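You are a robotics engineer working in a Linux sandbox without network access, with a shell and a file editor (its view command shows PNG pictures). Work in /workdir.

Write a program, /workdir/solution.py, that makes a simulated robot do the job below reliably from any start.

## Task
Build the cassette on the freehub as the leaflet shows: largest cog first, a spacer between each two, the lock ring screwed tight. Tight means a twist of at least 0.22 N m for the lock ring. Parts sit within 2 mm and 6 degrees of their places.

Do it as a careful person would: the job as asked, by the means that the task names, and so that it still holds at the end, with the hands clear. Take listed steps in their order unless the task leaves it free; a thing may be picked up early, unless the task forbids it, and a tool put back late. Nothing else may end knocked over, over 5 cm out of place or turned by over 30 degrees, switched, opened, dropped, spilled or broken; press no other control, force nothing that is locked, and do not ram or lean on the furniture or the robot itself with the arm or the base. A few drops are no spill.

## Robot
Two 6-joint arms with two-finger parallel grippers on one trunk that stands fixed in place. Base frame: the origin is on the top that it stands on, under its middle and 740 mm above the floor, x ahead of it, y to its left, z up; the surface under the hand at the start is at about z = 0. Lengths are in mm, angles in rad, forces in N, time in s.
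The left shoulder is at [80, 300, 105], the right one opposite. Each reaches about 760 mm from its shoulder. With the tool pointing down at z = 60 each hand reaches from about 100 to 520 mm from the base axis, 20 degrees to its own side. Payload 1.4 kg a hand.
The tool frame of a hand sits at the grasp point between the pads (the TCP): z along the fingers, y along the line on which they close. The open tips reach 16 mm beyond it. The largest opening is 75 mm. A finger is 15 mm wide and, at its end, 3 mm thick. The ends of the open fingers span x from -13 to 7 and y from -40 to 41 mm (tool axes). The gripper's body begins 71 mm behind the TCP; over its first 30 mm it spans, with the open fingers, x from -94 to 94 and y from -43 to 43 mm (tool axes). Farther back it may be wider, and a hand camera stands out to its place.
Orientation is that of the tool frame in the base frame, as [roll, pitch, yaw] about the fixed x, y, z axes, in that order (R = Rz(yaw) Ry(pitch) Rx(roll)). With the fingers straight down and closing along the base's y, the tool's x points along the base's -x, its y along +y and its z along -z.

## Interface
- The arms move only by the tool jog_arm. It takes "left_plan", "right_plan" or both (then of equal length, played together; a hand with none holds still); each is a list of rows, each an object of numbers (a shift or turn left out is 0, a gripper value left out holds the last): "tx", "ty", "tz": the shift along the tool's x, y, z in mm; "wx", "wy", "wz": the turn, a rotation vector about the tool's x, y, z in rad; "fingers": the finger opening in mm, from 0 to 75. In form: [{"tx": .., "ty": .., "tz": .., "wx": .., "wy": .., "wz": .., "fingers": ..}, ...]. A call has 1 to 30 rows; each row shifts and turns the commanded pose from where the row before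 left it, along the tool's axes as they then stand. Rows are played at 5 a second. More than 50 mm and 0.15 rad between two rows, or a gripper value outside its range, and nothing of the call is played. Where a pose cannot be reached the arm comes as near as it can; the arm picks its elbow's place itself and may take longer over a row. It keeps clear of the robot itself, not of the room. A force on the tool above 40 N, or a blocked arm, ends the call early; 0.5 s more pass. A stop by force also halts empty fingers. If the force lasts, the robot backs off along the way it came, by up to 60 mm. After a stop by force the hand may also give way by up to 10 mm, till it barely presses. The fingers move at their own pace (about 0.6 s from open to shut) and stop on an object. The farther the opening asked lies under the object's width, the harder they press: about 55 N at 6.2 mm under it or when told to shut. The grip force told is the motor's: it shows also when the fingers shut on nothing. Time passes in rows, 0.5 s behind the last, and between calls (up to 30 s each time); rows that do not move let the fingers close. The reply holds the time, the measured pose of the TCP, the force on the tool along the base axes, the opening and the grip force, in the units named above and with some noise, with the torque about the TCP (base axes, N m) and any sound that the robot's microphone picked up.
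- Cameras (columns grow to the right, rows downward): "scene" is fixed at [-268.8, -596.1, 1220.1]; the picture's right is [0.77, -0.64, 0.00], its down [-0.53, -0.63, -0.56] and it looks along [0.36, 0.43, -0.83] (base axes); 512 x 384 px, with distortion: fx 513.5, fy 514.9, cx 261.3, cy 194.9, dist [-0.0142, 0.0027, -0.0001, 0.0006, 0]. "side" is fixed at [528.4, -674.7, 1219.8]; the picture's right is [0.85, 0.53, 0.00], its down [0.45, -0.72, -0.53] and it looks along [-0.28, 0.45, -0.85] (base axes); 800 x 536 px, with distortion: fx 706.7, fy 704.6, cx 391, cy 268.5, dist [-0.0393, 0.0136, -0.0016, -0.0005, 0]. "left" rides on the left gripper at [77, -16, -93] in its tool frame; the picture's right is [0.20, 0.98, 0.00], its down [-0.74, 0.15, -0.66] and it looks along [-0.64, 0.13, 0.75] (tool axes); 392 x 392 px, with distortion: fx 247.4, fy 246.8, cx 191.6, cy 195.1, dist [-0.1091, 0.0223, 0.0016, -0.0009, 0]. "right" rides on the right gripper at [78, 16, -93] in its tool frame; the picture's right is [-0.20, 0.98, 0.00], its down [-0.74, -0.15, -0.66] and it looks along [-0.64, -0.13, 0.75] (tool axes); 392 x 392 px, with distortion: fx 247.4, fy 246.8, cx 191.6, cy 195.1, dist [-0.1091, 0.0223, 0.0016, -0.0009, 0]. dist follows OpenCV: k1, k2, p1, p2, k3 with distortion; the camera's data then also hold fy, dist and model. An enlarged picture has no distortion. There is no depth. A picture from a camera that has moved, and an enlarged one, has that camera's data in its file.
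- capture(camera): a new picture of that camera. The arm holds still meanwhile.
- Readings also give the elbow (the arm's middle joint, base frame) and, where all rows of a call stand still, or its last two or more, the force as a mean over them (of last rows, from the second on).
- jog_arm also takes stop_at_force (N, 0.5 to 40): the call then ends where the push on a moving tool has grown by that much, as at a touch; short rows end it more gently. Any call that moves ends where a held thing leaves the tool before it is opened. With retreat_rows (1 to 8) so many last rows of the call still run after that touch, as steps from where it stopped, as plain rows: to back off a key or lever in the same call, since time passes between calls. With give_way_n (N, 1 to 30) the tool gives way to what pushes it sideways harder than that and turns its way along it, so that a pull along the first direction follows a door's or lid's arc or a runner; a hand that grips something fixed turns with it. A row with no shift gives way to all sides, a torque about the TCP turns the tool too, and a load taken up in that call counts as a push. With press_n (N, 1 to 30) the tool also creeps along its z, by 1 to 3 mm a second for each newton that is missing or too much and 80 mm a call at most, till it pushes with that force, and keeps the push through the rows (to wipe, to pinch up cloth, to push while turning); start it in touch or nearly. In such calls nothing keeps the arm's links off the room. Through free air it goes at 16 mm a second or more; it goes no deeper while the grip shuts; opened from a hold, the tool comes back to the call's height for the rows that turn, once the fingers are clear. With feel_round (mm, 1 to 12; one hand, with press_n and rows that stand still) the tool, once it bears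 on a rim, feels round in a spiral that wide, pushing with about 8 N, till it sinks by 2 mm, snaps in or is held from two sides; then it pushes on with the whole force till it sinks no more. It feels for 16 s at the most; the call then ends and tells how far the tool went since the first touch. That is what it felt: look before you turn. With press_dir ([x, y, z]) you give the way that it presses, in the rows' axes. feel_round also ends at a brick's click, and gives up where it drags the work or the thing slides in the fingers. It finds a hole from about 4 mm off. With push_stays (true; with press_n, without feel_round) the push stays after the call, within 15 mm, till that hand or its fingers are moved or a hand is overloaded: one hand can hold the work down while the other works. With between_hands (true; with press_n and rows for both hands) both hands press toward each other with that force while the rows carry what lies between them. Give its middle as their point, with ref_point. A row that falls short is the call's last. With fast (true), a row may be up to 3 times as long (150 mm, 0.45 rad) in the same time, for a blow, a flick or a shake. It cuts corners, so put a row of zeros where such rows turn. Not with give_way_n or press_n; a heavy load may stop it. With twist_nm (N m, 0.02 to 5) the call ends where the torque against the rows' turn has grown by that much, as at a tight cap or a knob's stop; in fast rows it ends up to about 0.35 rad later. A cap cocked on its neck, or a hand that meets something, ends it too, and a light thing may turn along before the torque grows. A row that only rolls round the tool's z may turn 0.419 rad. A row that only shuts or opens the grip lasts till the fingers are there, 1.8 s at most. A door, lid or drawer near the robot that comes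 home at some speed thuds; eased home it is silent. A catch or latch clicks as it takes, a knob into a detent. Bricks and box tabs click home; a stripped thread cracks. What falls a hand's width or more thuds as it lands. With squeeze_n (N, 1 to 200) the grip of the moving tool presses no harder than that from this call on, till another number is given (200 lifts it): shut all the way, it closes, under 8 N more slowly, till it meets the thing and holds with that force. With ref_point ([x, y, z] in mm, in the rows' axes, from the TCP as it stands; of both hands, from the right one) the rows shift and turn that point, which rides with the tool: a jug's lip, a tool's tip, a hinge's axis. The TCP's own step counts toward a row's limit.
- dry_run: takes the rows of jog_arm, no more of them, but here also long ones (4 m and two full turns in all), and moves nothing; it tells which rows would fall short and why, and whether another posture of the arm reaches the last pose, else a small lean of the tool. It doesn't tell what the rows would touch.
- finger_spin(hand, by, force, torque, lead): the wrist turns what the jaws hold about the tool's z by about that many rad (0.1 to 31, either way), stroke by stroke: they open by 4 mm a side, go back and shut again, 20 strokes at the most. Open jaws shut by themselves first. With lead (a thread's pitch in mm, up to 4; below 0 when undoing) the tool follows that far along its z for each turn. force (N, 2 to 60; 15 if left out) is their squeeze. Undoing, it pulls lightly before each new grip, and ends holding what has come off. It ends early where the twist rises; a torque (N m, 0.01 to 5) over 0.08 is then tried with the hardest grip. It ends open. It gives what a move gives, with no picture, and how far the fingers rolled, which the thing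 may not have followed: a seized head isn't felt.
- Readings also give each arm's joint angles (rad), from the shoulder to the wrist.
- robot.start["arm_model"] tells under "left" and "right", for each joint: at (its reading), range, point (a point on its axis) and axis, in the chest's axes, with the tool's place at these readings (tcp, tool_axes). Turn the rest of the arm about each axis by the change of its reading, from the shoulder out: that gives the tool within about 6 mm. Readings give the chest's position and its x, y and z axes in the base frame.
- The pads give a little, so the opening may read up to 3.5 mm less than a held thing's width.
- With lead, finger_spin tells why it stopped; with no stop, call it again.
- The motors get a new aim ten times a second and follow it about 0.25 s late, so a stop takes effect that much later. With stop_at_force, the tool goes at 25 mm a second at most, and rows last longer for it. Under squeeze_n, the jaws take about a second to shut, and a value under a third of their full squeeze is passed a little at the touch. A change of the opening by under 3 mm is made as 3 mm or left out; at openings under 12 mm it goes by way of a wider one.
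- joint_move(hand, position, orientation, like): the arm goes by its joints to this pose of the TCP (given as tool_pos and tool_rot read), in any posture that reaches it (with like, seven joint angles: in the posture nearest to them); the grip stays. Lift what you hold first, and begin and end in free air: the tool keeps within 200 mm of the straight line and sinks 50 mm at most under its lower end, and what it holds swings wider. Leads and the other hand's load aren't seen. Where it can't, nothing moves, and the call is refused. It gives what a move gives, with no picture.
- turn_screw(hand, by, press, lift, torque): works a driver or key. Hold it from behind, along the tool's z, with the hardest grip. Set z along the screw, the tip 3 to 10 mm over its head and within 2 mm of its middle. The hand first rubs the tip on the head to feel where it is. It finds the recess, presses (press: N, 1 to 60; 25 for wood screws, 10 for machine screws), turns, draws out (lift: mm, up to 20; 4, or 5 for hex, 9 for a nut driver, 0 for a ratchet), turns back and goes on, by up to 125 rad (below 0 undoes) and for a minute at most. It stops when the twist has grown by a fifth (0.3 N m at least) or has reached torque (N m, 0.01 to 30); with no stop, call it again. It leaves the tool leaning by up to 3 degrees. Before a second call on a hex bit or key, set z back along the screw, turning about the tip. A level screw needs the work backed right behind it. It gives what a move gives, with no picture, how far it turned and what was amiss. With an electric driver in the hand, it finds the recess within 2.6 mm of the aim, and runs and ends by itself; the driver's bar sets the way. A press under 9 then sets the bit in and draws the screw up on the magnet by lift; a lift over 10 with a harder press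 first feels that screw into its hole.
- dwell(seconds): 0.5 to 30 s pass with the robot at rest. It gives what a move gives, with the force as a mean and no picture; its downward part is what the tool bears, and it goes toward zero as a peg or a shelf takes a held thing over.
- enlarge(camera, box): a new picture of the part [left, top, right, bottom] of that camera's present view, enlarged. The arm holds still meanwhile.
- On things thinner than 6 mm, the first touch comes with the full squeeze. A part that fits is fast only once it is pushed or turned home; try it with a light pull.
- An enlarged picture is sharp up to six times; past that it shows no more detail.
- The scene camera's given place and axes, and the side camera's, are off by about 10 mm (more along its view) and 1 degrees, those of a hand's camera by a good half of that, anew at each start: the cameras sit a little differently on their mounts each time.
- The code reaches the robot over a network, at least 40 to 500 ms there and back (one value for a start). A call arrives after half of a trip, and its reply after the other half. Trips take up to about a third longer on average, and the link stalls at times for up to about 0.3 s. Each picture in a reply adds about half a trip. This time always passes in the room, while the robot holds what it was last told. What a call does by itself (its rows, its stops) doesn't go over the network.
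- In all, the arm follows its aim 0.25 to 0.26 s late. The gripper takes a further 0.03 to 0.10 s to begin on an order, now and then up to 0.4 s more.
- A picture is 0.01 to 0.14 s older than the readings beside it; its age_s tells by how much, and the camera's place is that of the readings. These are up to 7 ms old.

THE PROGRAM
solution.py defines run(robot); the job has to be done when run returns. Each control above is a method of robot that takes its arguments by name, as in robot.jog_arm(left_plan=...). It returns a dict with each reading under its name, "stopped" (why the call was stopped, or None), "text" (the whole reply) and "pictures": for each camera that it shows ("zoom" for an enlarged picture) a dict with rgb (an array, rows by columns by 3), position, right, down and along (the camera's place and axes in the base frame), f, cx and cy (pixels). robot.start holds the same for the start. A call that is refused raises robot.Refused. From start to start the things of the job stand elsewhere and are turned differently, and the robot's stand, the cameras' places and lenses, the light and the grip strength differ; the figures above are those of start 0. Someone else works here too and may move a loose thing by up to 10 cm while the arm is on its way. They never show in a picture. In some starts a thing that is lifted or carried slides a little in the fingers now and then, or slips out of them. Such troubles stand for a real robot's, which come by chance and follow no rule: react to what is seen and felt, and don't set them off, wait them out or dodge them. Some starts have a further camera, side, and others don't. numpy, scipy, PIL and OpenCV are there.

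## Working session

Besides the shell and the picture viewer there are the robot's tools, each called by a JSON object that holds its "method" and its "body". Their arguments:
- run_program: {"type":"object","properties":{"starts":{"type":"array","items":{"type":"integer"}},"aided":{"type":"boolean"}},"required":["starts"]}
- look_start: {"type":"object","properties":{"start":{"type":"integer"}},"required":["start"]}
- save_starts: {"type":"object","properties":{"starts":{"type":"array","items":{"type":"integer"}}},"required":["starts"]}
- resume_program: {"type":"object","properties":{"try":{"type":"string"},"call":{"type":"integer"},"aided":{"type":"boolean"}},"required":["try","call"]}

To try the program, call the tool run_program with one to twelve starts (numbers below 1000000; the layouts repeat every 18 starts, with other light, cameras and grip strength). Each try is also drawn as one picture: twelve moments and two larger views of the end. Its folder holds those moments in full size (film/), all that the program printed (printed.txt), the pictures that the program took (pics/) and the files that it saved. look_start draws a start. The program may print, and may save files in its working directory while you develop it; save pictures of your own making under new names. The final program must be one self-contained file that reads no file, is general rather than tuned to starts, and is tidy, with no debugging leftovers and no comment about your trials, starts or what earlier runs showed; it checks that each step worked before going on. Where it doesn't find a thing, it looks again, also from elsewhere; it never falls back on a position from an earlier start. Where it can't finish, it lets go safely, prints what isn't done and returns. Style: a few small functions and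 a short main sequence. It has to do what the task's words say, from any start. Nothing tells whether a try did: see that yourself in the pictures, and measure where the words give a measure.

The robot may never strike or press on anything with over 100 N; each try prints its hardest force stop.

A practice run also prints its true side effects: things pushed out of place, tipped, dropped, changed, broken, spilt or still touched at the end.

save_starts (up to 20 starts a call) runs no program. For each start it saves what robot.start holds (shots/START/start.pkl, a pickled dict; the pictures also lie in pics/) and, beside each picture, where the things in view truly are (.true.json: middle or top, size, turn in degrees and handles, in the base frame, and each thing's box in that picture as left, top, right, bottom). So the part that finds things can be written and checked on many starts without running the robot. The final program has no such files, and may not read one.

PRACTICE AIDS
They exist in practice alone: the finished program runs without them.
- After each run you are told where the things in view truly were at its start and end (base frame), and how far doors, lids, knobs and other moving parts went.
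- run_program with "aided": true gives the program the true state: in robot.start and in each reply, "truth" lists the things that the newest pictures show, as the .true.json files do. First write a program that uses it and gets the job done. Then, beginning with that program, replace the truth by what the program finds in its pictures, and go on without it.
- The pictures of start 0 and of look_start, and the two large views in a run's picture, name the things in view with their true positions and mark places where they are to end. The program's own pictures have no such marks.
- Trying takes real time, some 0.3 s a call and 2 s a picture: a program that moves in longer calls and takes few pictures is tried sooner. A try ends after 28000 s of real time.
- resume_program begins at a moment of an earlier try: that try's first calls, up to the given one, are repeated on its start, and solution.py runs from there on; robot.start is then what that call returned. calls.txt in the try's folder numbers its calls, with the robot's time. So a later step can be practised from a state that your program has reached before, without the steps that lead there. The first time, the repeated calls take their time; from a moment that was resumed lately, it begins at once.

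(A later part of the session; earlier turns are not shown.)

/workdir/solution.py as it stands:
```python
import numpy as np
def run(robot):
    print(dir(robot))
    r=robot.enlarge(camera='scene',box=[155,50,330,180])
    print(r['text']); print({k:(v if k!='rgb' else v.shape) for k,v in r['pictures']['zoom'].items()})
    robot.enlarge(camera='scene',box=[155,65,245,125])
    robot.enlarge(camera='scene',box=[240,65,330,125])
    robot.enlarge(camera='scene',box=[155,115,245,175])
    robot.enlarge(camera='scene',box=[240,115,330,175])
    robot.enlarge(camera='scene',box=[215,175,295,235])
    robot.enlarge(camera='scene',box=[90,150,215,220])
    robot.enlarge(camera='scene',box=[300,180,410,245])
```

View /workdir/pics/a.png

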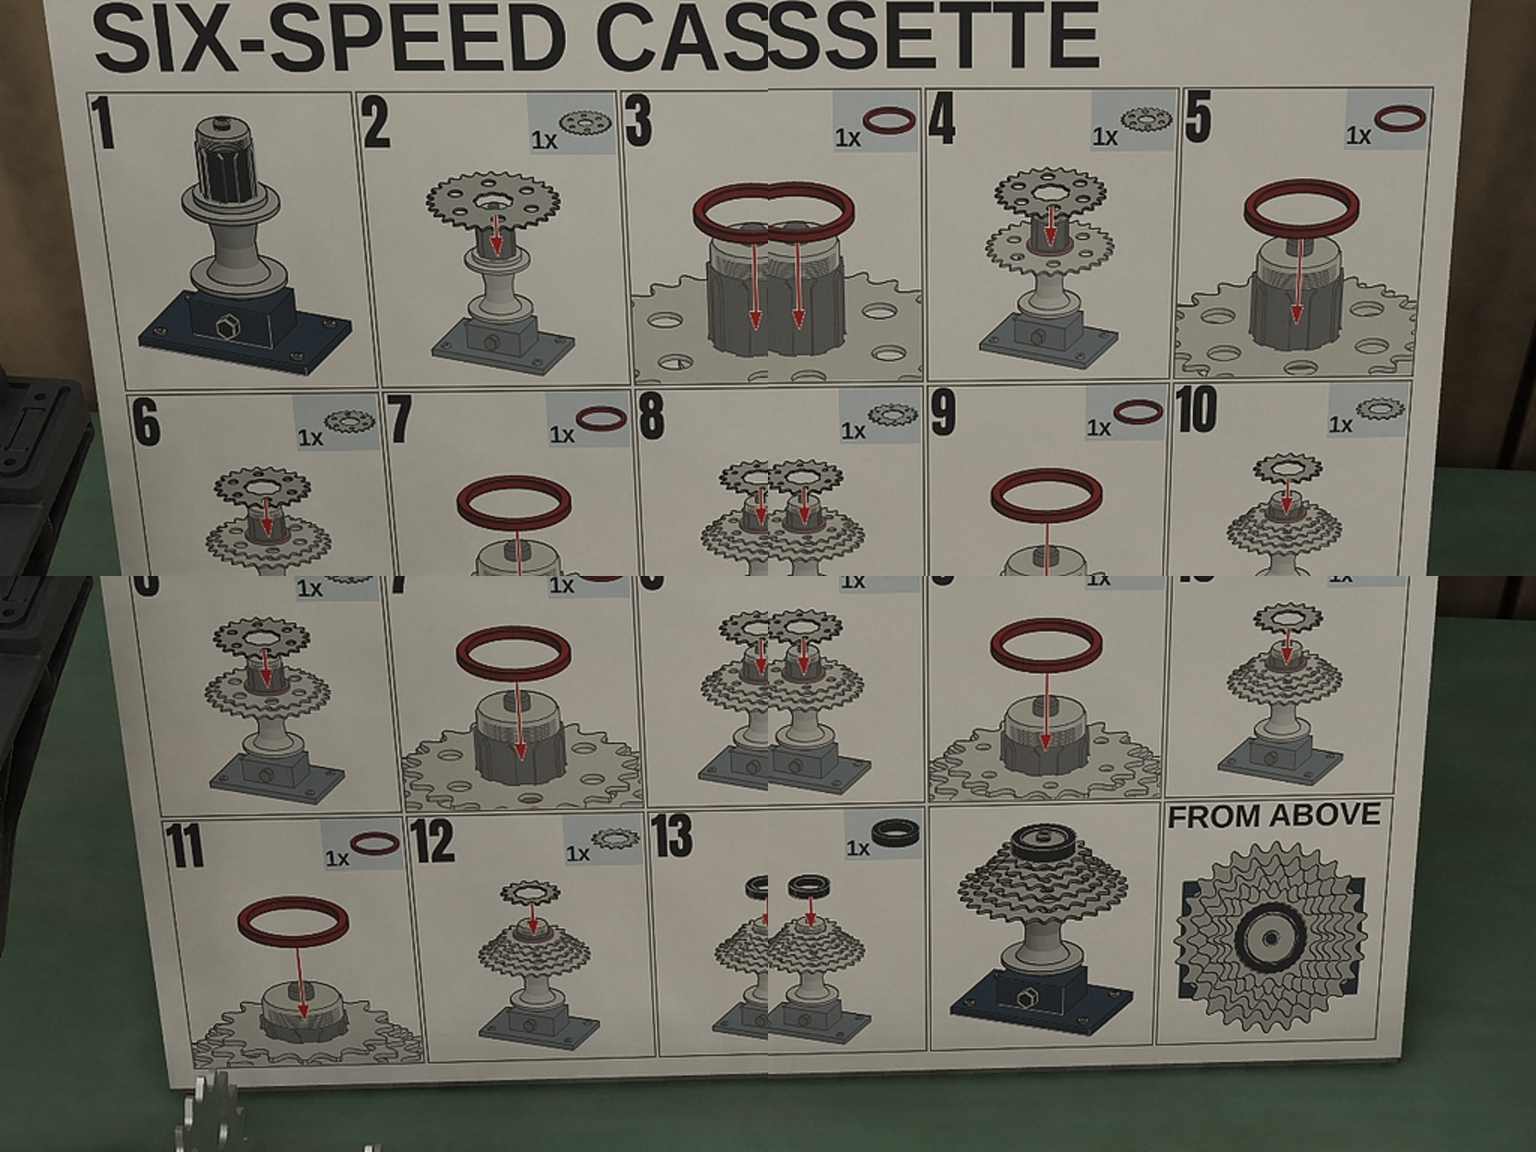

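View /workdir/pics/b.png

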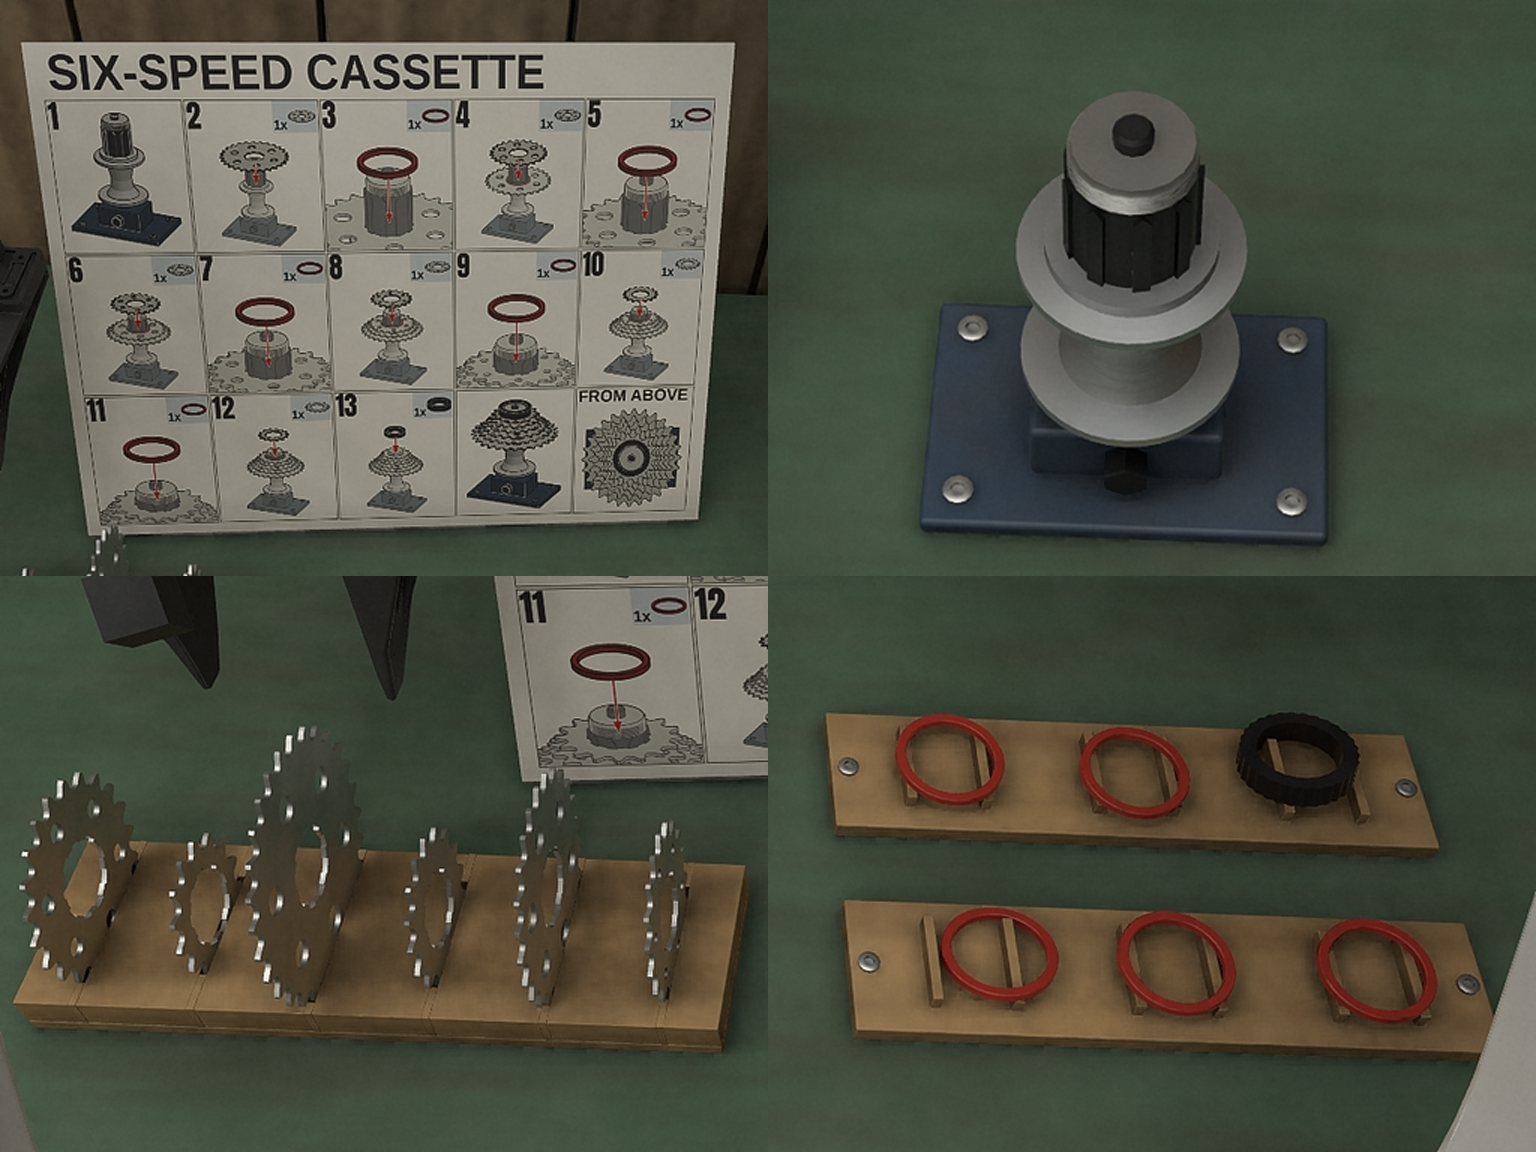

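View /workdir/runs/002_start15/film.png

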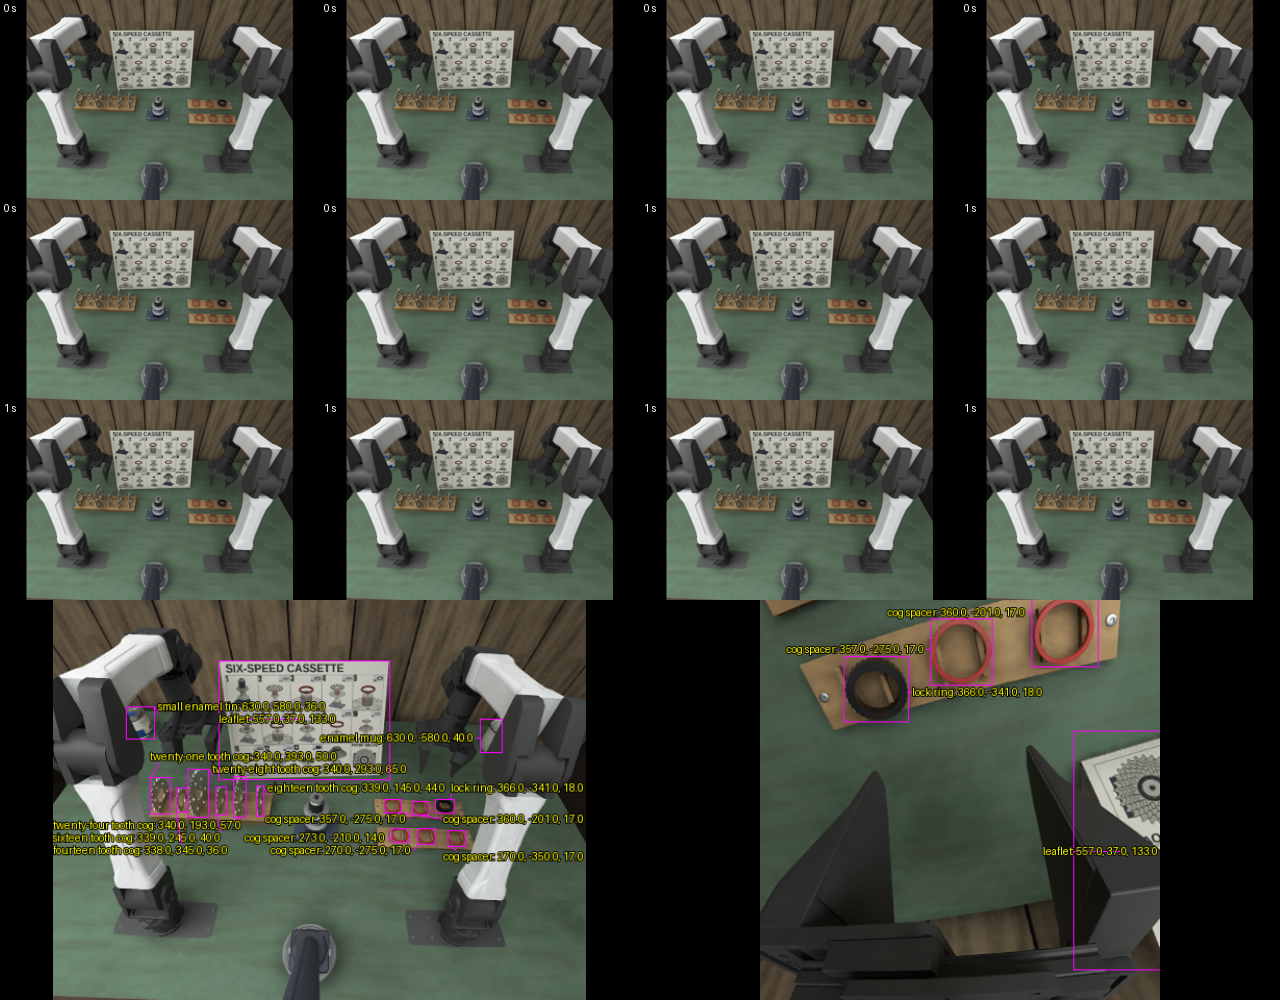

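```bash
mkdir -p /workdir/dev; cd /workdir/dev; cat > kin.py <<'E'
import numpy as np
from scipy.spatial.transform import Rotation as Rot
J=[0,1,3,4,5,6]
class Kin:
    def __init__(s,m,chest=(0,0,105.)):
        s.at=np.array(m['at'])[J]; s.rng=np.array(m['range'])[J]
        s.pt=np.array(m['point'])[J]+chest; s.ax=np.array(m['axis'])[J]; s.ax/=np.linalg.norm(s.ax,axis=1)[:,None]
        s.tcp=np.array(m['tcp'])+chest; s.R=Rot.from_matrix(np.array(m['tool_axes']).T).as_matrix()
    def fk(s,q,full=False):
        R=np.eye(3); t=np.zeros(3); pts=[]; axs=[]
        for i in range(6):
            pts.append(R@s.pt[i]+t); axs.append(R@s.ax[i])
            Ri=Rot.from_rotvec(s.ax[i]*(q[i]-s.at[i])).as_matrix()
            t=t+R@(s.pt[i]-Ri@s.pt[i]); R=R@Ri
        if full: return R@s.tcp+t,R@s.R,np.array(pts),np.array(axs)
        return R@s.tcp+t,R@s.R
    def ik(s,p,R,q0=None,n=60):
        q=np.array(s.at if q0 is None else q0,float)
        for _ in range(n):
            pp,RR,pts,axs=s.fk(q,True)
            e=np.r_[p-pp,200*Rot.from_matrix(R@RR.T).as_rotvec()]
            if np.abs(e).max()<0.01: break
            Jm=np.vstack([np.cross(axs,pp-pts).T,200*axs.T])
            dq=np.linalg.solve(Jm.T@Jm+25*np.eye(6),Jm.T@e)
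            q=np.clip(q+dq*min(1,0.4/np.abs(dq).max()),s.rng[:,0],s.rng[:,1])
        return q,np.linalg.norm(e)
def frame(z,y):
    z=np.array(z,float); z/=np.linalg.norm(z); y=np.array(y,float); y-=z*(y@z); y/=np.linalg.norm(y)
    return np.array([np.cross(y,z),y,z]).T
E
cat > t1.py <<'E'
import pickle,numpy as np
from kin import *
np.set_printoptions(precision=2,suppress=True,linewidth=200)
s=pickle.load(open('../shots/15/start.pkl','rb'))
K=Kin(s['arm_model']['left'])
for hub in [(290,-55),(290,45),(340,-55),(340,45),(340,145)]:
  for up in (1,-1):
    print('hub',hub,'y up',up)
    for yaw in (-120,-105,-90,-75,-60,-45,-30,-15,0):
        z=np.array([np.cos(np.radians(yaw)),np.sin(np.radians(yaw)),0])
        R=frame(z,[0,0,up]); p=np.r_[hub,125]-40*z
        best=min((K.ik(p,R,[a,b,2.2,-.8,1.57,r]) for a in (0,.6) for b in (-.5,.4) for r in (-1.5,1.5)),key=lambda t:t[1])
        print('  ',yaw,best[0],round(best[1],1),K.fk(best[0],True)[2][3])
E
python3 t1.py
```

```text
hub (290, -55) y up 1
   -120 [ 0.48  0.57  2.41 -1.54  0.03 -1.18] 64.6 [290.66 179.5   95.61]
   -105 [ 0.54  0.32  2.64 -1.39  0.28 -1.57] 0.0 [237.38 193.71 124.89]
   -90 [ 0.67  0.23  2.81 -1.47  0.67 -1.57] 0.0 [188.2  197.53 124.9 ]
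   -75 [ 0.89  0.17  2.91 -1.5   1.16 -1.57] 0.0 [147.82 190.61 124.9 ]
   -60 [ 1.15  0.17  2.9  -1.5   1.67 -1.57] 0.0 [118.58 169.23 124.9 ]
   -45 [ 1.35  0.24  2.78 -1.45  2.14 -1.57] 0.0 [ 97.15 132.05 124.9 ]
   -30 [ 1.47  0.35  2.59 -1.37  2.52 -1.57] 0.0 [ 81.99  83.71 124.9 ]
   -15 [ 1.51  0.47  2.37 -1.26  2.82 -1.57] 0.0 [ 75.3   29.83 124.89]
   0 [ 1.51  0.6   2.11 -1.14  3.08 -1.57] 0.0 [ 79.43 -25.05 124.88]
hub (290, -55) y up -1
   -120 [ 0.49  0.81  1.95 -1.54  0.03  2.06] 37.6 [375.92 131.54  82.23]
   -105 [ 0.47  0.52  2.27 -1.22  0.21  1.57] 0.0 [319.96 166.68 125.02]
   -90 [ 0.5   0.39  2.51 -1.33  0.5   1.57] 0.0 [268.9  186.62 125.02]
   -75 [ 0.58  0.28  2.71 -1.42  0.84  1.57] 0.0 [217.28 196.38 125.03]
   -60 [ 0.75  0.2   2.86 -1.49  1.28  1.57] 0.0 [170.92 196.23 125.03]
   -45 [ 1.    0.16  2.92 -1.51  1.78  1.57] 0.0 [135.06 184.11 125.03]
   -30 [ 1.24  0.2   2.86 -1.49  2.29  1.57] 0.0 [109.39 156.25 125.03]
   -15 [ 1.41  0.28  2.71 -1.42  2.72  1.57] 0.0 [ 90.33 113.95 125.02]
   0 [ 1.49  0.39  2.51 -1.33  3.07  1.57] 0.0 [ 78.18  62.81 124.99]
hub (290, 45) y up 1
   -120 [0.18 0.75 1.78 1.54 0.34 1.57] 141.8 [444.06 229.13 133.05]
   -105 [ 0.18  0.31  2.79 -1.54  0.03 -1.43] 44.3 [227.51 269.95 113.93]
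   -90 [ 0.26  0.11  2.99 -1.53  0.26 -1.57] 0.0 [174.37 270.06 124.89]
   -75 [ 0.46 -0.06  3.05 -1.53  0.73 -1.57] 45.2 [149.01 255.47 134.92]
   -60 [ 0.84 -0.24  3.05 -1.42  1.36 -1.57] 82.7 [122.15 231.19 148.95]
   -45 [ 1.21 -0.06  3.05 -1.53  1.99 -1.57] 44.4 [ 95.26 206.92 134.91]
   -30 [ 1.42  0.11  2.99 -1.53  2.46 -1.57] 0.0 [ 78.13 183.22 124.9 ]
   -15 [ 1.49  0.24  2.79 -1.46  2.8  -1.57] 0.0 [ 73.6  129.72 124.9 ]
   0 [ 1.49  0.37  2.56 -1.36  3.06 -1.57] 0.0 [ 77.96  74.84 124.88]
hub (290, 45) y up -1
   -120 [ 0.23  0.96  2.07 -1.54  0.03  2.06] 150.2 [373.61 225.03  18.83]
   -105 [ 0.2   0.62  2.39 -1.54  0.03  2.06] 86.3 [319.93 247.31  84.61]
   -90 [ 0.18  0.32  2.65 -1.4   0.18  1.57] 0.0 [261.05 264.26 125.01]
   -75 [ 0.2   0.19  2.87 -1.49  0.46  1.57] 0.0 [206.51 270.34 125.02]
   -60 [ 0.32  0.05  3.05 -1.54  0.84  1.57] 2.8 [157.24 267.97 125.81]
   -45 [ 0.6  -0.16  3.05 -1.48  1.38  1.57] 66.4 [139.72 246.05 142.47]
   -30 [ 1.   -0.2   3.05 -1.45  2.05  1.57] 75.9 [111.2  220.69 146.04]
   -15 [ 1.31  0.02  3.05 -1.54  2.62  1.57] 16.2 [ 86.08 201.77 128.59]
   0 [ 1.46  0.16  2.91 -1.51  3.03  1.57] 0.0 [ 75.53 162.57 125.  ]
hub (340, -55) y up 1
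   -120 [0.42 0.98 1.3  1.54 0.1  1.62] 174.7 [483.61 109.76 139.73]
   -105 [ 0.46  0.42  2.45 -1.31  0.2  -1.57] 0.0 [284.56 188.57 124.89]
   -90 [ 0.56  0.32  2.65 -1.4   0.56 -1.57] 0.0 [233.38 190.77 124.9 ]
   -75 [ 0.74  0.25  2.77 -1.45  1.   -1.57] 0.0 [189.33 182.64 124.9 ]
   -60 [ 0.96  0.23  2.8  -1.46  1.48 -1.57] 0.0 [156.38 162.32 124.9 ]
   -45 [ 1.17  0.28  2.72 -1.43  1.95 -1.57] 0.0 [133.92 127.8  124.9 ]
   -30 [ 1.3   0.37  2.56 -1.35  2.35 -1.57] 0.0 [119.9   81.46 124.9 ]
   -15 [ 1.37  0.48  2.34 -1.25  2.68 -1.57] 0.0 [114.82  28.5  124.9 ]
   0 [ 1.39  0.62  2.08 -1.13  2.96 -1.57] 0.0 [120.36 -26.15 124.89]
hub (340, -55) y up -1
   -120 [ 0.44  1.03  1.6  -1.54  0.03  2.06] 54.3 [438.35 122.6   56.74]
   -105 [ 0.42  0.63  2.06 -1.11  0.16  1.57] 0.0 [368.19 162.97 125.01]
   -90 [ 0.43  0.5   2.31 -1.24  0.43  1.57] 0.0 [316.67 182.18 125.02]
   -75 [ 0.49  0.38  2.54 -1.34  0.75  1.57] 0.0 [263.85 190.65 125.03]
   -60 [ 0.62  0.29  2.7  -1.42  1.15  1.57] 0.0 [214.83 188.83 125.03]
   -45 [ 0.82  0.24  2.79 -1.46  1.61  1.57] 0.0 [174.92 176.23 125.03]
   -30 [ 1.05  0.24  2.78 -1.45  2.09  1.57] 0.0 [146.41 150.36 125.03]
   -15 [ 1.23  0.31  2.66 -1.4   2.54  1.57] 0.0 [127.41 110.64 125.03]
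   0 [ 1.34  0.41  2.47 -1.32  2.91  1.57] 0.0 [116.73  61.04 125.02]
hub (340, 45) y up 1
   -120 [0.16 0.92 1.39 1.54 0.37 1.57] 189.6 [505.67 229.65 143.78]
   -105 [0.15 0.71 1.86 1.54 0.11 1.6 ] 119.1 [431.   243.09 130.65]
   -90 [ 0.2   0.23  2.8  -1.46  0.2  -1.57] 0.0 [223.48 266.27 124.89]
   -75 [ 0.35  0.12  2.98 -1.53  0.61 -1.57] 0.0 [174.57 258.25 124.9 ]
   -60 [ 0.62  0.04  3.05 -1.54  1.14 -1.57] 7.7 [143.36 240.96 126.71]
   -45 [ 0.94  0.06  3.05 -1.54  1.72 -1.57] 2.5 [120.69 217.48 125.59]
   -30 [ 1.17  0.15  2.94 -1.52  2.22 -1.57] 0.0 [110.89 178.37 124.9 ]
   -15 [ 1.29  0.26  2.75 -1.44  2.6  -1.57] 0.0 [109.21 127.14 124.9 ]
   0 [ 1.33  0.39  2.52 -1.34  2.9  -1.57] 0.0 [116.08  72.93 124.89]
hub (340, 45) y up -1
   -120 [ 0.21  1.21  1.62 -1.54  0.03  2.06] 168.3 [450.07 218.19 -18.15]
   -105 [ 0.17  0.77  2.14 -1.54  0.03  2.06] 75.4 [374.15 245.06  70.15]
   -90 [ 0.15  0.43  2.44 -1.3   0.15  1.57] 0.0 [310.73 262.31 125.01]
   -75 [ 0.16  0.3   2.67 -1.41  0.43  1.57] 0.0 [256.02 267.69 125.02]
   -60 [ 0.25  0.18  2.88 -1.49  0.77  1.57] 0.0 [203.17 263.8  125.03]
   -45 [ 0.44  0.08  3.03 -1.54  1.23  1.57] 1.5 [158.31 253.6  125.03]
   -30 [ 0.74  0.03  3.05 -1.54  1.79  1.57] 11.7 [134.95 230.92 127.53]
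   -15 [ 1.05  0.08  3.03 -1.54  2.35  1.57] 1.2 [115.1  204.96 125.03]
   0 [ 1.23  0.19  2.87 -1.49  2.81  1.57] 0.0 [109.38 158.89 125.02]
hub (340, 145) y up 1
   -120 [-0.13  0.98  1.15  1.54  0.65  1.57] 254.7 [534.3  362.69 172.68]
   -105 [-0.19  0.75  1.77  1.54  0.45  1.57] 148.6 [443.66 373.31 134.79]
   -90 [-0.21  0.58  2.13  1.54  0.21  1.58] 96.9 [374.81 368.28 127.59]
   -75 [-0.18  0.09  3.01 -1.54  0.09 -1.57] 0.6 [171.2  319.87 124.9 ]
   -60 [-0.01 -0.15  3.05 -1.48  0.51 -1.57] 62.8 [156.3  301.16 142.37]
   -45 [ 0.37 -0.91  3.05 -0.82  1.16 -1.57] 131.9 [106.17 282.   184.66]
   -30 [ 0.85 -0.5   3.05 -1.2   1.89 -1.57] 104.5 [112.21 240.91 166.29]
   -15 [ 1.12  0.    3.05 -1.54  2.43 -1.57] 22.5 [103.94 208.88 130.17]
   0 [ 1.22  0.16  2.92 -1.51  2.79 -1.57] 0.0 [108.08 170.47 124.9 ]
hub (340, 145) y up -1
   -120 [-0.08  1.58  1.27 -1.54  0.03  2.06] 295.8 [ 468.75  332.77 -116.99]
   -105 [-0.13  1.01  2.1  -1.54  0.03  2.06] 184.4 [369.01 340.35   1.73]
   -90 [-0.17  0.71  2.4  -1.54  0.03  2.06] 123.4 [315.25 343.81  62.07]
   -75 [-0.2   0.31  2.66 -1.4   0.06  1.57] 0.0 [256.54 340.65 125.02]
   -60 [-0.21  0.18  2.89 -1.49  0.31  1.57] 0.0 [202.49 330.26 125.02]
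   -45 [-0.13  0.03  3.05 -1.54  0.65  1.57] 12.1 [160.94 313.43 127.9 ]
   -30 [ 0.11 -0.39  3.05 -1.3   1.16  1.57] 93.5 [144.79 290.56 159.35]
   -15 [ 0.57 -0.98  3.05 -0.76  1.88  1.57] 134.1 [ 97.48 275.99 186.36]
   0 [ 0.98 -0.23  3.05 -1.43  2.55  1.57] 74.1 [111.76 222.18 147.7 ]
```

```bash
cd /workdir/dev; cat > base0.py <<'E'
import numpy as np, cv2, pickle
from scipy.spatial.transform import Rotation as Rot
np.set_printoptions(precision=2,suppress=True,linewidth=200)
def frame(z,y):
    z=np.array(z,float); z/=np.linalg.norm(z); y=np.array(y,float); y-=z*(y@z); y/=np.linalg.norm(y)
    return np.array([np.cross(y,z),y,z]).T
def rv(v): return Rot.from_rotvec(v).as_matrix()
def logR(R): return Rot.from_matrix(R).as_rotvec()
class Bot:
    def __init__(s,robot):
        s.robot=robot; s.r=robot.start; s.cmd={h:s.pose(h) for h in ('left','right')}; s.log=[]
    def pose(s,h): return np.array(s.r[h+'_tool_pos'],float),Rot.from_euler('xyz',s.r[h+'_tool_rot']).as_matrix()
    def q(s,h): return np.array(s.r[h+'_joint angles'])
    def rows(s,h,p,R,step=30,turn=0.12,n=None):
        p0,R0=s.cmd[h]; w=logR(R0.T@R)
        n=n or max(1,int(np.ceil(max(np.linalg.norm(p-p0)/step,np.linalg.norm(w)/turn))))
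        out=[]
        for i in range(n):
            t=(R0@rv(w*i/n)).T@(p-p0)/n
            out.append(dict(zip(('tx','ty','tz','wx','wy','wz'),map(float,np.r_[t,w/n]))))
        s.cmd[h]=(np.array(p,float),R); return out
    def go(s,h,p,R,fingers=None,still=0,step=30,turn=.12,n=None,**kw):
        rows=s.rows(h,np.array(p,float),R,step,turn,n)+[{'tx':0.}]*still
        if fingers is not None: rows[0]=dict(rows[0],fingers=fingers)
        for i in range(0,len(rows),30):
            s.r=s.robot.jog_arm(**{h+'_plan':rows[i:i+30]},**kw)
        s.report(h); return s.r
    def report(s,h):
        pm,Rm=s.pose(h); p,R=s.cmd[h]
        print(h,'t',s.r['clock'],'at',pm,'err',pm-p,np.degrees(logR(Rm@R.T)),'F',s.r[h+'_contact_force'],'w',s.r[h+'_gripper_width'],'q',s.q(h),s.r['stopped'],list(s.r['pictures']))
    def shot(s,cam,box=None,tag=''):
        r=s.robot.capture(camera=cam) if box is None else s.robot.enlarge(camera=cam,box=[int(b) for b in box])
        pic=r['pictures'][cam if box is None else 'zoom']
        s.log.append(dict(tag=tag,cam=cam,box=box,pic=pic,r={k:v for k,v in s.r.items() if k not in('pictures','arm_model')}))
        return pic
    def save(s): pickle.dump(s.log,open('log.pkl','wb'))
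    def zoom_at(s,cam,P,size,tag=''):
        c=s.robot.start['pictures'][cam]
        if cam in('left','right'):
            p,R=s.pose(cam); p0=np.array(s.robot.start[cam+'_tool_pos']); R0=Rot.from_euler('xyz',s.robot.start[cam+'_tool_rot']).as_matrix()
            P=R0@R.T@(np.array(P)-p)+p0
        d=np.array([c['right'],c['down'],c['along']])@(np.array(P)-c['position'])
        x,y=d[:2]/d[2]; r2=x*x+y*y; k=1+c['dist'][0]*r2+c['dist'][1]*r2*r2
        u,v=c['f']*x*k+c['cx'],c['fy']*y*k+c['cy']; h=max(size/2/d[2]*c['f'],8)
        H,W=c['rgb'].shape[:2]
        u=np.clip(u,h,W-h); v=np.clip(v,h,H-h)
        return s.shot(cam,[u-h,v-h,u+h,v+h],tag)
def lookpose(hand,P,dirn,dist,yaw_ref):
    """tool pose whose camera looks at P along dirn"""
    sg=1 if hand=='right' else -1
    al=np.array([-.64,-.13*sg,.75]); al/=np.linalg.norm(al)
    Ct=frame(al,[-.2*sg,.98,0]); Cw=frame(dirn,yaw_ref); R=Cw@Ct.T
    c=np.array(P)-Cw[:,2]*dist
    return c-R@np.array([77.5,16*sg,-93]),R
E
cat > e1.py <<'E'
def run(robot):
    b=Bot(robot); DOWN=frame([0,0,-1],[0,1,0])
    r=b.go('right',*b.cmd['right'],still=2); print(r['text'])
    b.go('right',*b.cmd['right'],still=2)
    b.go('right',[330,-295,200],DOWN)
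    b.go('right',*b.cmd['right'],still=2)
    b.go('right',*b.cmd['right'],still=2)
    hub=np.array([330,0,120.])
    for d in ([0,0.3,-1],[0,0.0,-1]):
        R=frame([0,0,-1],[-.94,.34,0])
        b.go('right',[330,-120,190],R)
        b.go('right',[330,-5,190],R)
        b.shot('right'); b.zoom_at('right',hub,90)
        break
    p,R=lookpose('right',hub,[0,0.1,-1],150,[-1,0,0]); print(p,R)
    print(robot.dry_run(right_plan=Bot.rows(b,'right',p,R,n=1))['text'])
    b.save()
E
cat base0.py e1.py > ../solution.py
```

```text
(no output)
```

{"method": "run_program", "body": {"starts": [15]}}

```text
start 15: the program ran to its end; ended at 10 s after 10 calls; force stops 0; side effects: none; picture: runs/003_start15/film.png
truly, at the start (base frame, mm): twenty-eight tooth cog middle [340.0, 293.0, 65.0], turned 90.0 degrees; cog spacer middle [273.0, -210.0, 14.0], turned -94.0 degrees; twenty-four tooth cog middle [340.0, 193.0, 57.0], turned 90.0 degrees; cog spacer middle [270.0, -275.0, 17.0], turned -90.0 degrees; twenty-one tooth cog middle [340.0, 393.0, 50.0], turned 90.0 degrees; cog spacer middle [270.0, -350.0, 17.0], turned -90.0 degrees; eighteen tooth cog middle [339.0, 145.0, 44.0], turned 0.0 degrees; cog spacer middle [360.0, -201.0, 17.0], turned -87.0 degrees; sixteen tooth cog middle [339.0, 245.0, 40.0], turned 0.0 degrees; cog spacer middle [357.0, -275.0, 17.0], turned -89.0 degrees; fourteen tooth cog middle [338.0, 345.0, 36.0], turned 0.0 degrees; lock ring middle [366.0, -341.0, 18.0], turned -92.0 degrees; leaflet middle [557.0, 37.0, 133.0], turned -85.0 degrees; enamel mug middle [630.0, -580.0, 40.0], turned -76.0 degrees; small enamel tin middle [630.0, 580.0, 36.0], turned -110.0 degrees
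truly, at the end (base frame, mm): twenty-eight tooth cog middle [340.0, 293.0, 65.0], turned 90.0 degrees; cog spacer middle [273.0, -210.0, 14.0], turned -94.0 degrees; twenty-four tooth cog middle [340.0, 193.0, 57.0], turned 90.0 degrees; cog spacer middle [270.0, -275.0, 17.0], turned -90.0 degrees; twenty-one tooth cog middle [340.0, 393.0, 50.0], turned 90.0 degrees; cog spacer middle [270.0, -350.0, 17.0], turned -90.0 degrees; eighteen tooth cog middle [339.0, 145.0, 44.0], turned 0.0 degrees; cog spacer middle [360.0, -201.0, 17.0], turned -87.0 degrees; sixteen tooth cog middle [339.0, 245.0, 40.0], turned 0.0 degrees; cog spacer middle [357.0, -275.0, 17.0], turned -89.0 degrees; fourteen tooth cog middle [338.0, 345.0, 36.0], turned 0.0 degrees; lock ring middle [366.0, -341.0, 18.0], turned -92.0 degrees; leaflet middle [557.0, 37.0, 133.0], turned -85.0 degrees; small enamel tin middle [630.0, 580.0, 36.0], turned -110.0 degrees
right t 1.2 at [ 398.4 -295.2  119.7] err [0.1 0.2 0. ] [ 0.   -0.    0.13] F [0.8, -0.3, 0.0] w 75.0 q [0.01 0.43 0.   1.32 1.39 1.56 0.01] None []
clock: 1.2
left_tool_pos: [396.6, 295.0, 130.2]
left_tool_rot: [-3.135, -0.009, -3.14]
left_contact_force: [-0.3, -0.1, -0.6]
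left_mean force: [0.04, 0.18, -0.03]
left_wrist_torque: [-0.02, -0.02, -0.02]
left_gripper_width: 75.0
left_grasp_force: 0.1
left_joint angles: [0.009, 0.436, 0.0, 1.271, 1.442, 1.564, 0.01]
left_elbow: [192.0, 299.0, 344.1]
right_tool_pos: [398.4, -295.2, 119.7]
right_tool_rot: [3.133, -0.002, -3.141]
right_contact_force: [0.8, -0.3, 0.0]
right_mean force: [-0.17, 0.04, -0.2]
right_wrist_torque: [-0.02, 0.02, 0.0]
right_gripper_width: 75.0
right_grasp_force: 0.1
right_joint angles: [0.009, 0.435, 0.0, 1.316, 1.393, 1.562, 0.009]
right_elbow: [191.1, -299.1, 345.1]
right joints allow a turn about the tool's z of: [2.094, -2.094]
chest position: [-0.1, -0.0, 105.0]
chest axes: [[1.0, 0.0, 0.0], [0.0, 1.0, 0.0], [0.0, 0.0, 1.0]]
head pan, tilt: [0.049, 0.937]
right t 2.4 at [ 398.4 -295.2  119.7] err [0.1 0.2 0. ] [ 0.   -0.    0.13] F [0.1, 0.1, -0.4] w 75.0 q [0.01 0.43 0.   1.32 1.39 1.56 0.01] None []
right t 3.5 at [ 356.6 -294.7  168.7] err [ 26.6   0.3 -31.3] [ 0.38 -0.4   0.09] F [2.1, 0.1, 0.9] w 75.0 q [0.01 0.28 0.   1.33 1.52 1.56 0.01] None []
right t 4.7 at [ 356.7 -294.9  168.6] err [ 26.7   0.1 -31.4] [ 0.38 -0.4   0.09] F [2.6, 0.2, 0.7] w 75.0 q [0.01 0.28 0.   1.33 1.52 1.56 0.01] None []
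right t 5.9 at [ 356.7 -294.9  168.6] err [ 26.7   0.1 -31.4] [ 0.38 -0.4   0.09] F [1.9, 0.7, 0.6] w 75.0 q [0.01 0.28 0.   1.34 1.52 1.56 0.01] None []
right t 8.7 at [ 349.7 -130.5  160.6] err [ 19.7 -10.5 -29.4] [ 1.04 -0.64 -3.79] F [-1.3, -1.1, -1.0] w 75.0 q [ 0.59  0.39  0.    1.21  1.52  1.56 -0.56] None []
right t 9.5 at [ 352.3 -120.2  159.8] err [  22.3 -115.2  -30.2] [ 1.25 -0.9  -3.22] F [-3.0, -1.9, -1.8] w 75.0 q [ 0.61  0.42  0.    1.17  1.52  1.56 -0.55] None []
[330.25  -4.16 147.62] [[ 0.2  -0.98  0.  ]
 [-0.8  -0.16 -0.58]
 [ 0.57  0.12 -0.82]]
right hand would fall short: row 1 (row 1: joint 4 at its end (1 is at the shoulder); short by 40.0 mm and 0.803 rad; no clear posture reaches the last pose from here; it does with the tool turned by [0.035, -0.209, 0.14] rad about the base axes)
```

```bash
cd /workdir/dev; cat > t2.py <<'E'
import json,numpy as np
np.set_printoptions(precision=1,suppress=True,linewidth=200)
c=json.load(open('../runs/002_start15/pics/006_zoom.json')); print(c)
M=np.array([c['right'],c['down'],c['along']]); o=np.array(c['position'])
def ray(u,v): u=(u-768)/1.5; v=v/1.5; return M.T@np.array([(u-c['cx'])/c['f'],(v-c['cy'])/c['f'],1])
def atz(u,v,z): d=ray(u,v); return o+d*(z-o[2])/d[2]
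S=[atz(*p,8) for p in [(972,327),(1293,340),(957,488),(1292,500)]]
print(S,np.mean(S,0)); C=np.mean(S,0)
def atx(u,v): d=ray(u,v); return o+d*(C[0]-o[0])/d[0]
for n,p,w in [('axle',(1133,131),43),('top',(1133,142),132),('flange',(1131,250),231),('seat',(1131,243),176),('flange2',(1130,352),218),('spl',(1132,185),142)]:
    P=atx(*p); print(n,P,w/1.5/c['f']*((P-o)@M[2]))
E
python3 t2.py
cat > t3.py <<'E'
import pickle,numpy as np
from kin import *
np.set_printoptions(precision=2,suppress=True,linewidth=200)
s=pickle.load(open('../shots/15/start.pkl','rb'))
K=Kin(s['arm_model']['left'])
print('max z pointing down, vs radial distance of TCP and yaw')
for yaw in (0,60,90,120):
  out=[]
  for r in (200,250,300,350,400,450,500,550):
    R=Rot.from_euler('z',yaw,degrees=True).as_matrix()@frame([0,0,-1],[0,1,0]); q=None; zm=None
    for z in range(20,260,5):
        q,e=K.ik(np.array([60+r,300,z]),R,q)
        if e<.5: zm=z
    out.append((r,zm))
  print(yaw,out)
E
python3 t3.py
```

```text
{'position': [-77.7, 4.0, 624.1], 'right': [0.0488, -0.9988, 0.0], 'down': [-0.8049, -0.0393, -0.5922], 'along': [0.5915, 0.0289, -0.8058], 'f': 1759.3, 'cx': 296.5, 'cy': 127.3, 'age_s': 0.05}
[array([324.2,  90.9,   8. ]), array([324.2,   1.3,   8. ]), array([272.7,  89.6,   8. ]), array([273.4,  -0. ,   8. ])] [298.6  45.5   8. ]
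axle [298.6  41.1 133.9] 10.08050479602788
top [298.6  41.2 129.7] 31.116420304080062
flange [298.6  42.8  85.2] 57.593215441268754
seat [298.6  42.7  88.3] 43.71736334889885
flange2 [298.6  44.2  38.3] 57.48025852732822
spl [298.6  41.9 112.6] 34.2165585246204
max z pointing down, vs radial distance of TCP and yaw
0 [(200, 175), (250, 175), (300, 165), (350, 145), (400, 110), (450, 50), (500, None), (550, None)]
60 [(200, 175), (250, 180), (300, 170), (350, 155), (400, 125), (450, 80), (500, None), (550, None)]
90 [(200, 170), (250, 180), (300, 175), (350, 165), (400, 140), (450, 100), (500, 35), (550, None)]
120 [(200, 165), (250, 175), (300, 180), (350, 170), (400, 155), (450, 120), (500, 70), (550, None)]
```

```bash
cd /workdir/dev; cat > base1.py <<'E'
from scipy.optimize import least_squares
class Bot(Bot):
    def __init__(s,robot):
        super().__init__(robot); st=robot.start
        s.K={h:Kin(st['arm_model'][h]) for h in('left','right')}
        s.mount={}
        for h in s.K:
            c=st['pictures'][h]; p,R=s.pose(h)
            s.mount[h]=(R.T@(c['position']-p),R.T@np.array([c['right'],c['down'],c['along']]).T)
        s.qc={h:s.q(h)[J] for h in s.K}
    def goq(s,h,q,fingers=None,still=0,dq=.1,**kw):
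        q0=s.qc[h]; n=max(1,int(np.ceil(np.abs(q-q0).max()/dq))); rows=[]
        for i in range(1,n+1):
            rows+=s.rows(h,*s.K[h].fk(q0+(q-q0)*i/n),step=45,turn=.14)
        rows+=[{'tx':0.}]*still
        if fingers is not None: rows[0]=dict(rows[0],fingers=fingers)
        for i in range(0,len(rows),30):
            s.r=s.robot.jog_arm(**{h+'_plan':rows[i:i+30]},**kw)
        s.qc[h]=q; s.report(h); return s.r
    def go(s,h,p,R,**kw):
        q,e=s.K[h].ik(np.array(p,float),R,s.qc[h])
        if e>.5: print('UNREACHABLE',p,e,q)
        s.qc[h]=q
        return super().go(h,p,R,**kw)
    def viewq(s,h,P,C,zmin=170,q0=None):
        K=s.K[h]; mp,mR=s.mount[h]; P=np.array(P,float)
        def f(q):
            p,R=K.fk(q); c=p+R@mp; d=(R@mR).T@(P-c); d/=np.linalg.norm(d)
            ang=np.arccos(d[2])
            return np.r_[c-C,300*max(0,ang-.45),10*d[:2],3*max(0,zmin-p[2]),2*(q-K.at)]
        best=None
        for r in ([0,1.5,-1.5] if q0 is None else [0]):
            x=np.array([.6,.3,1.3,1.2,1.57,r]) if q0 is None else q0
            o=least_squares(f,np.clip(x,K.rng[:,0]+.07,K.rng[:,1]-.07),bounds=(K.rng[:,0]+.06,K.rng[:,1]-.06))
            if best is None or o.cost<best.cost: best=o
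        print('view',best.x,best.cost,K.fk(best.x)[0])
        return best.x
E
cat > e2.py <<'E'
def run(robot):
    b=Bot(robot); DOWN=frame([0,0,-1],[0,1,0])
    hub=np.array([300,45,115.])
    q=b.qc['left'].copy(); q[1]-=.25; q[3]-=.1
    b.goq('left',q); b.shot('left')
    b.go('left',*b.cmd['left'],still=2)
    b.goq('left',b.viewq('left',hub,hub+[0,0,160]),still=1)
    b.shot('left'); b.zoom_at('left',hub,60)
    b.goq('left',b.viewq('left',hub,hub+[-30,-30,140],q0=b.qc['left']),still=1)
    b.shot('left'); b.zoom_at('left',hub,70)
    b.goq('left',b.viewq('left',[339,145,50],[339,0,200],zmin=190),still=1)
    b.shot('left'); b.zoom_at('left',[339,145,45],100);b.zoom_at('left',[339,193,57],110)
    b.zoom_at('scene',b.pose('left')[0]+[0,0,50],300)
    b.zoom_at('side',b.pose('left')[0]+[0,0,50],300)
    b.save()
E
cat base0.py kin.py base1.py e2.py > ../solution.py
```

```text
(no output)
```

{"method": "run_program", "body": {"starts": [15]}}

```text
start 15: the program ran to its end; ended at 10 s after 15 calls; force stops 0; side effects: none; picture: runs/004_start15/film.png
truly, at the start (base frame, mm): twenty-eight tooth cog middle [340.0, 293.0, 65.0], turned 90.0 degrees; cog spacer middle [273.0, -210.0, 14.0], turned -94.0 degrees; twenty-four tooth cog middle [340.0, 193.0, 57.0], turned 90.0 degrees; cog spacer middle [270.0, -275.0, 17.0], turned -90.0 degrees; twenty-one tooth cog middle [340.0, 393.0, 50.0], turned 90.0 degrees; cog spacer middle [270.0, -350.0, 17.0], turned -90.0 degrees; eighteen tooth cog middle [339.0, 145.0, 44.0], turned 0.0 degrees; cog spacer middle [360.0, -201.0, 17.0], turned -87.0 degrees; sixteen tooth cog middle [339.0, 245.0, 40.0], turned 0.0 degrees; cog spacer middle [357.0, -275.0, 17.0], turned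 -89.0 degrees; fourteen tooth cog middle [338.0, 345.0, 36.0], turned 0.0 degrees; lock ring middle [366.0, -341.0, 18.0], turned -92.0 degrees; leaflet middle [557.0, 37.0, 133.0], turned -85.0 degrees; enamel mug middle [630.0, -580.0, 40.0], turned -76.0 degrees; small enamel tin middle [630.0, 580.0, 36.0], turned -110.0 degrees
truly, at the end (base frame, mm): twenty-eight tooth cog middle [340.0, 293.0, 65.0], turned 90.0 degrees; cog spacer middle [273.0, -210.0, 14.0], turned -94.0 degrees; twenty-four tooth cog middle [340.0, 193.0, 57.0], turned 90.0 degrees; cog spacer middle [270.0, -275.0, 17.0], turned -90.0 degrees; twenty-one tooth cog middle [340.0, 393.0, 50.0], turned 90.0 degrees; cog spacer middle [270.0, -350.0, 17.0], turned -90.0 degrees; eighteen tooth cog middle [339.0, 145.0, 44.0], turned 0.0 degrees; cog spacer middle [360.0, -201.0, 17.0], turned -87.0 degrees; sixteen tooth cog middle [339.0, 245.0, 40.0], turned 0.0 degrees; cog spacer middle [357.0, -275.0, 17.0], turned -89.0 degrees; fourteen tooth cog middle [338.0, 345.0, 36.0], turned 0.0 degrees; lock ring middle [366.0, -341.0, 18.0], turned -92.0 degrees; leaflet middle [557.0, 37.0, 133.0], turned -85.0 degrees; enamel mug middle [630.0, -580.0, 40.0], turned -76.0 degrees
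left t 1.2 at [405.2 295.8 206.5] err [ 0.51  0.41 -4.37] [-0.12  0.72  0.07] F [-0.6, -0.8, -0.7] w 75.0 q [0.01 0.2  0.   1.28 1.34 1.56 0.01] None []
left t 2.5 at [405.2 295.8 206.6] err [ 0.51  0.41 -4.27] [-0.12  0.72  0.07] F [1.8, -0.2, 0.5] w 75.0 q [0.01 0.2  0.   1.28 1.34 1.56 0.01] None []
view [0.45 0.46 1.16 1.48 1.22 0.89] 24.686517136059905 [351.05  58.72 169.49]
left t 5.2 at [350.9  63.5 171. ] err [-0.15  4.78  1.51] [ 0.17 -0.72 -0.23] F [-0.4, 0.9, -0.9] w 75.0 q [0.45 0.45 0.   1.18 1.47 1.23 0.88] None []
view [0.6  0.31 1.28 1.48 1.6  1.23] 25.492489979473245 [328.58  72.03 169.49]
left t 7.0 at [332.6  71.4 168.6] err [ 4.02 -0.63 -0.89] [-0.39 -0.02 -0.03] F [1.4, -1.5, 1.0] w 75.0 q [0.59 0.32 0.   1.27 1.47 1.59 1.22] None []
view [0.73 0.23 1.35 1.48 2.11 2.  ] 957.4841685493438 [365.52  97.04 184.61]
left t 9.6 at [366.7  94.8 182.7] err [ 1.18 -2.24 -1.91] [-0.33  0.85 -0.12] F [0.8, -1.0, 0.3] w 75.0 q [0.72 0.24 0.   1.34 1.48 2.1  1.99] None []
```

```bash
cd /workdir; cat > dev/mont.py <<'E'
import sys,cv2,glob,numpy as np
def mont(files,out,size=520,cols=3,gain=1.0):
    ims=[]
    for f in files:
        i=cv2.imread(f) if isinstance(f,str) else f
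        s=size/max(i.shape[:2]); i=cv2.resize(i,None,fx=s,fy=s,interpolation=cv2.INTER_CUBIC)
        c=np.zeros((size,size,3),np.uint8); c[:i.shape[0],:i.shape[1]]=np.clip(255*(i/255.)**(1/gain),0,255)[:size,:size]
        if isinstance(f,str): cv2.putText(c,f.split('/')[-1][:-4],(3,14),0,.5,(0,255,255),1)
        ims.append(c)
    while len(ims)%cols: ims.append(np.zeros_like(ims[0]))
    cv2.imwrite(out,np.vstack([np.hstack(ims[i:i+cols]) for i in range(0,len(ims),cols)]))
if __name__=='__main__':
    run=sorted(glob.glob(f'/workdir/runs/{sys.argv[1]}*'))[-1]
    size,cols=int(sys.argv[2]),int(sys.argv[3])
    fs=sorted(f for f in glob.glob(run+'/pics/*.png') if not f.split('/')[-1].startswith('000'))
    if len(sys.argv)>4: fs=[f for a in sys.argv[4:] for f in fs if int(f.split('/')[-1].split('_')[0])==int(a)]
    mont(fs,'/workdir/pics/m.png',size,cols,1.4)
E
python3 dev/mont.py 004 500 3 1 2 3 4 5 6 7 8 9; ls runs/004*
```

```text
calls.txt
film
film.png
log.pkl
pics
printed.txt
solution.py
```

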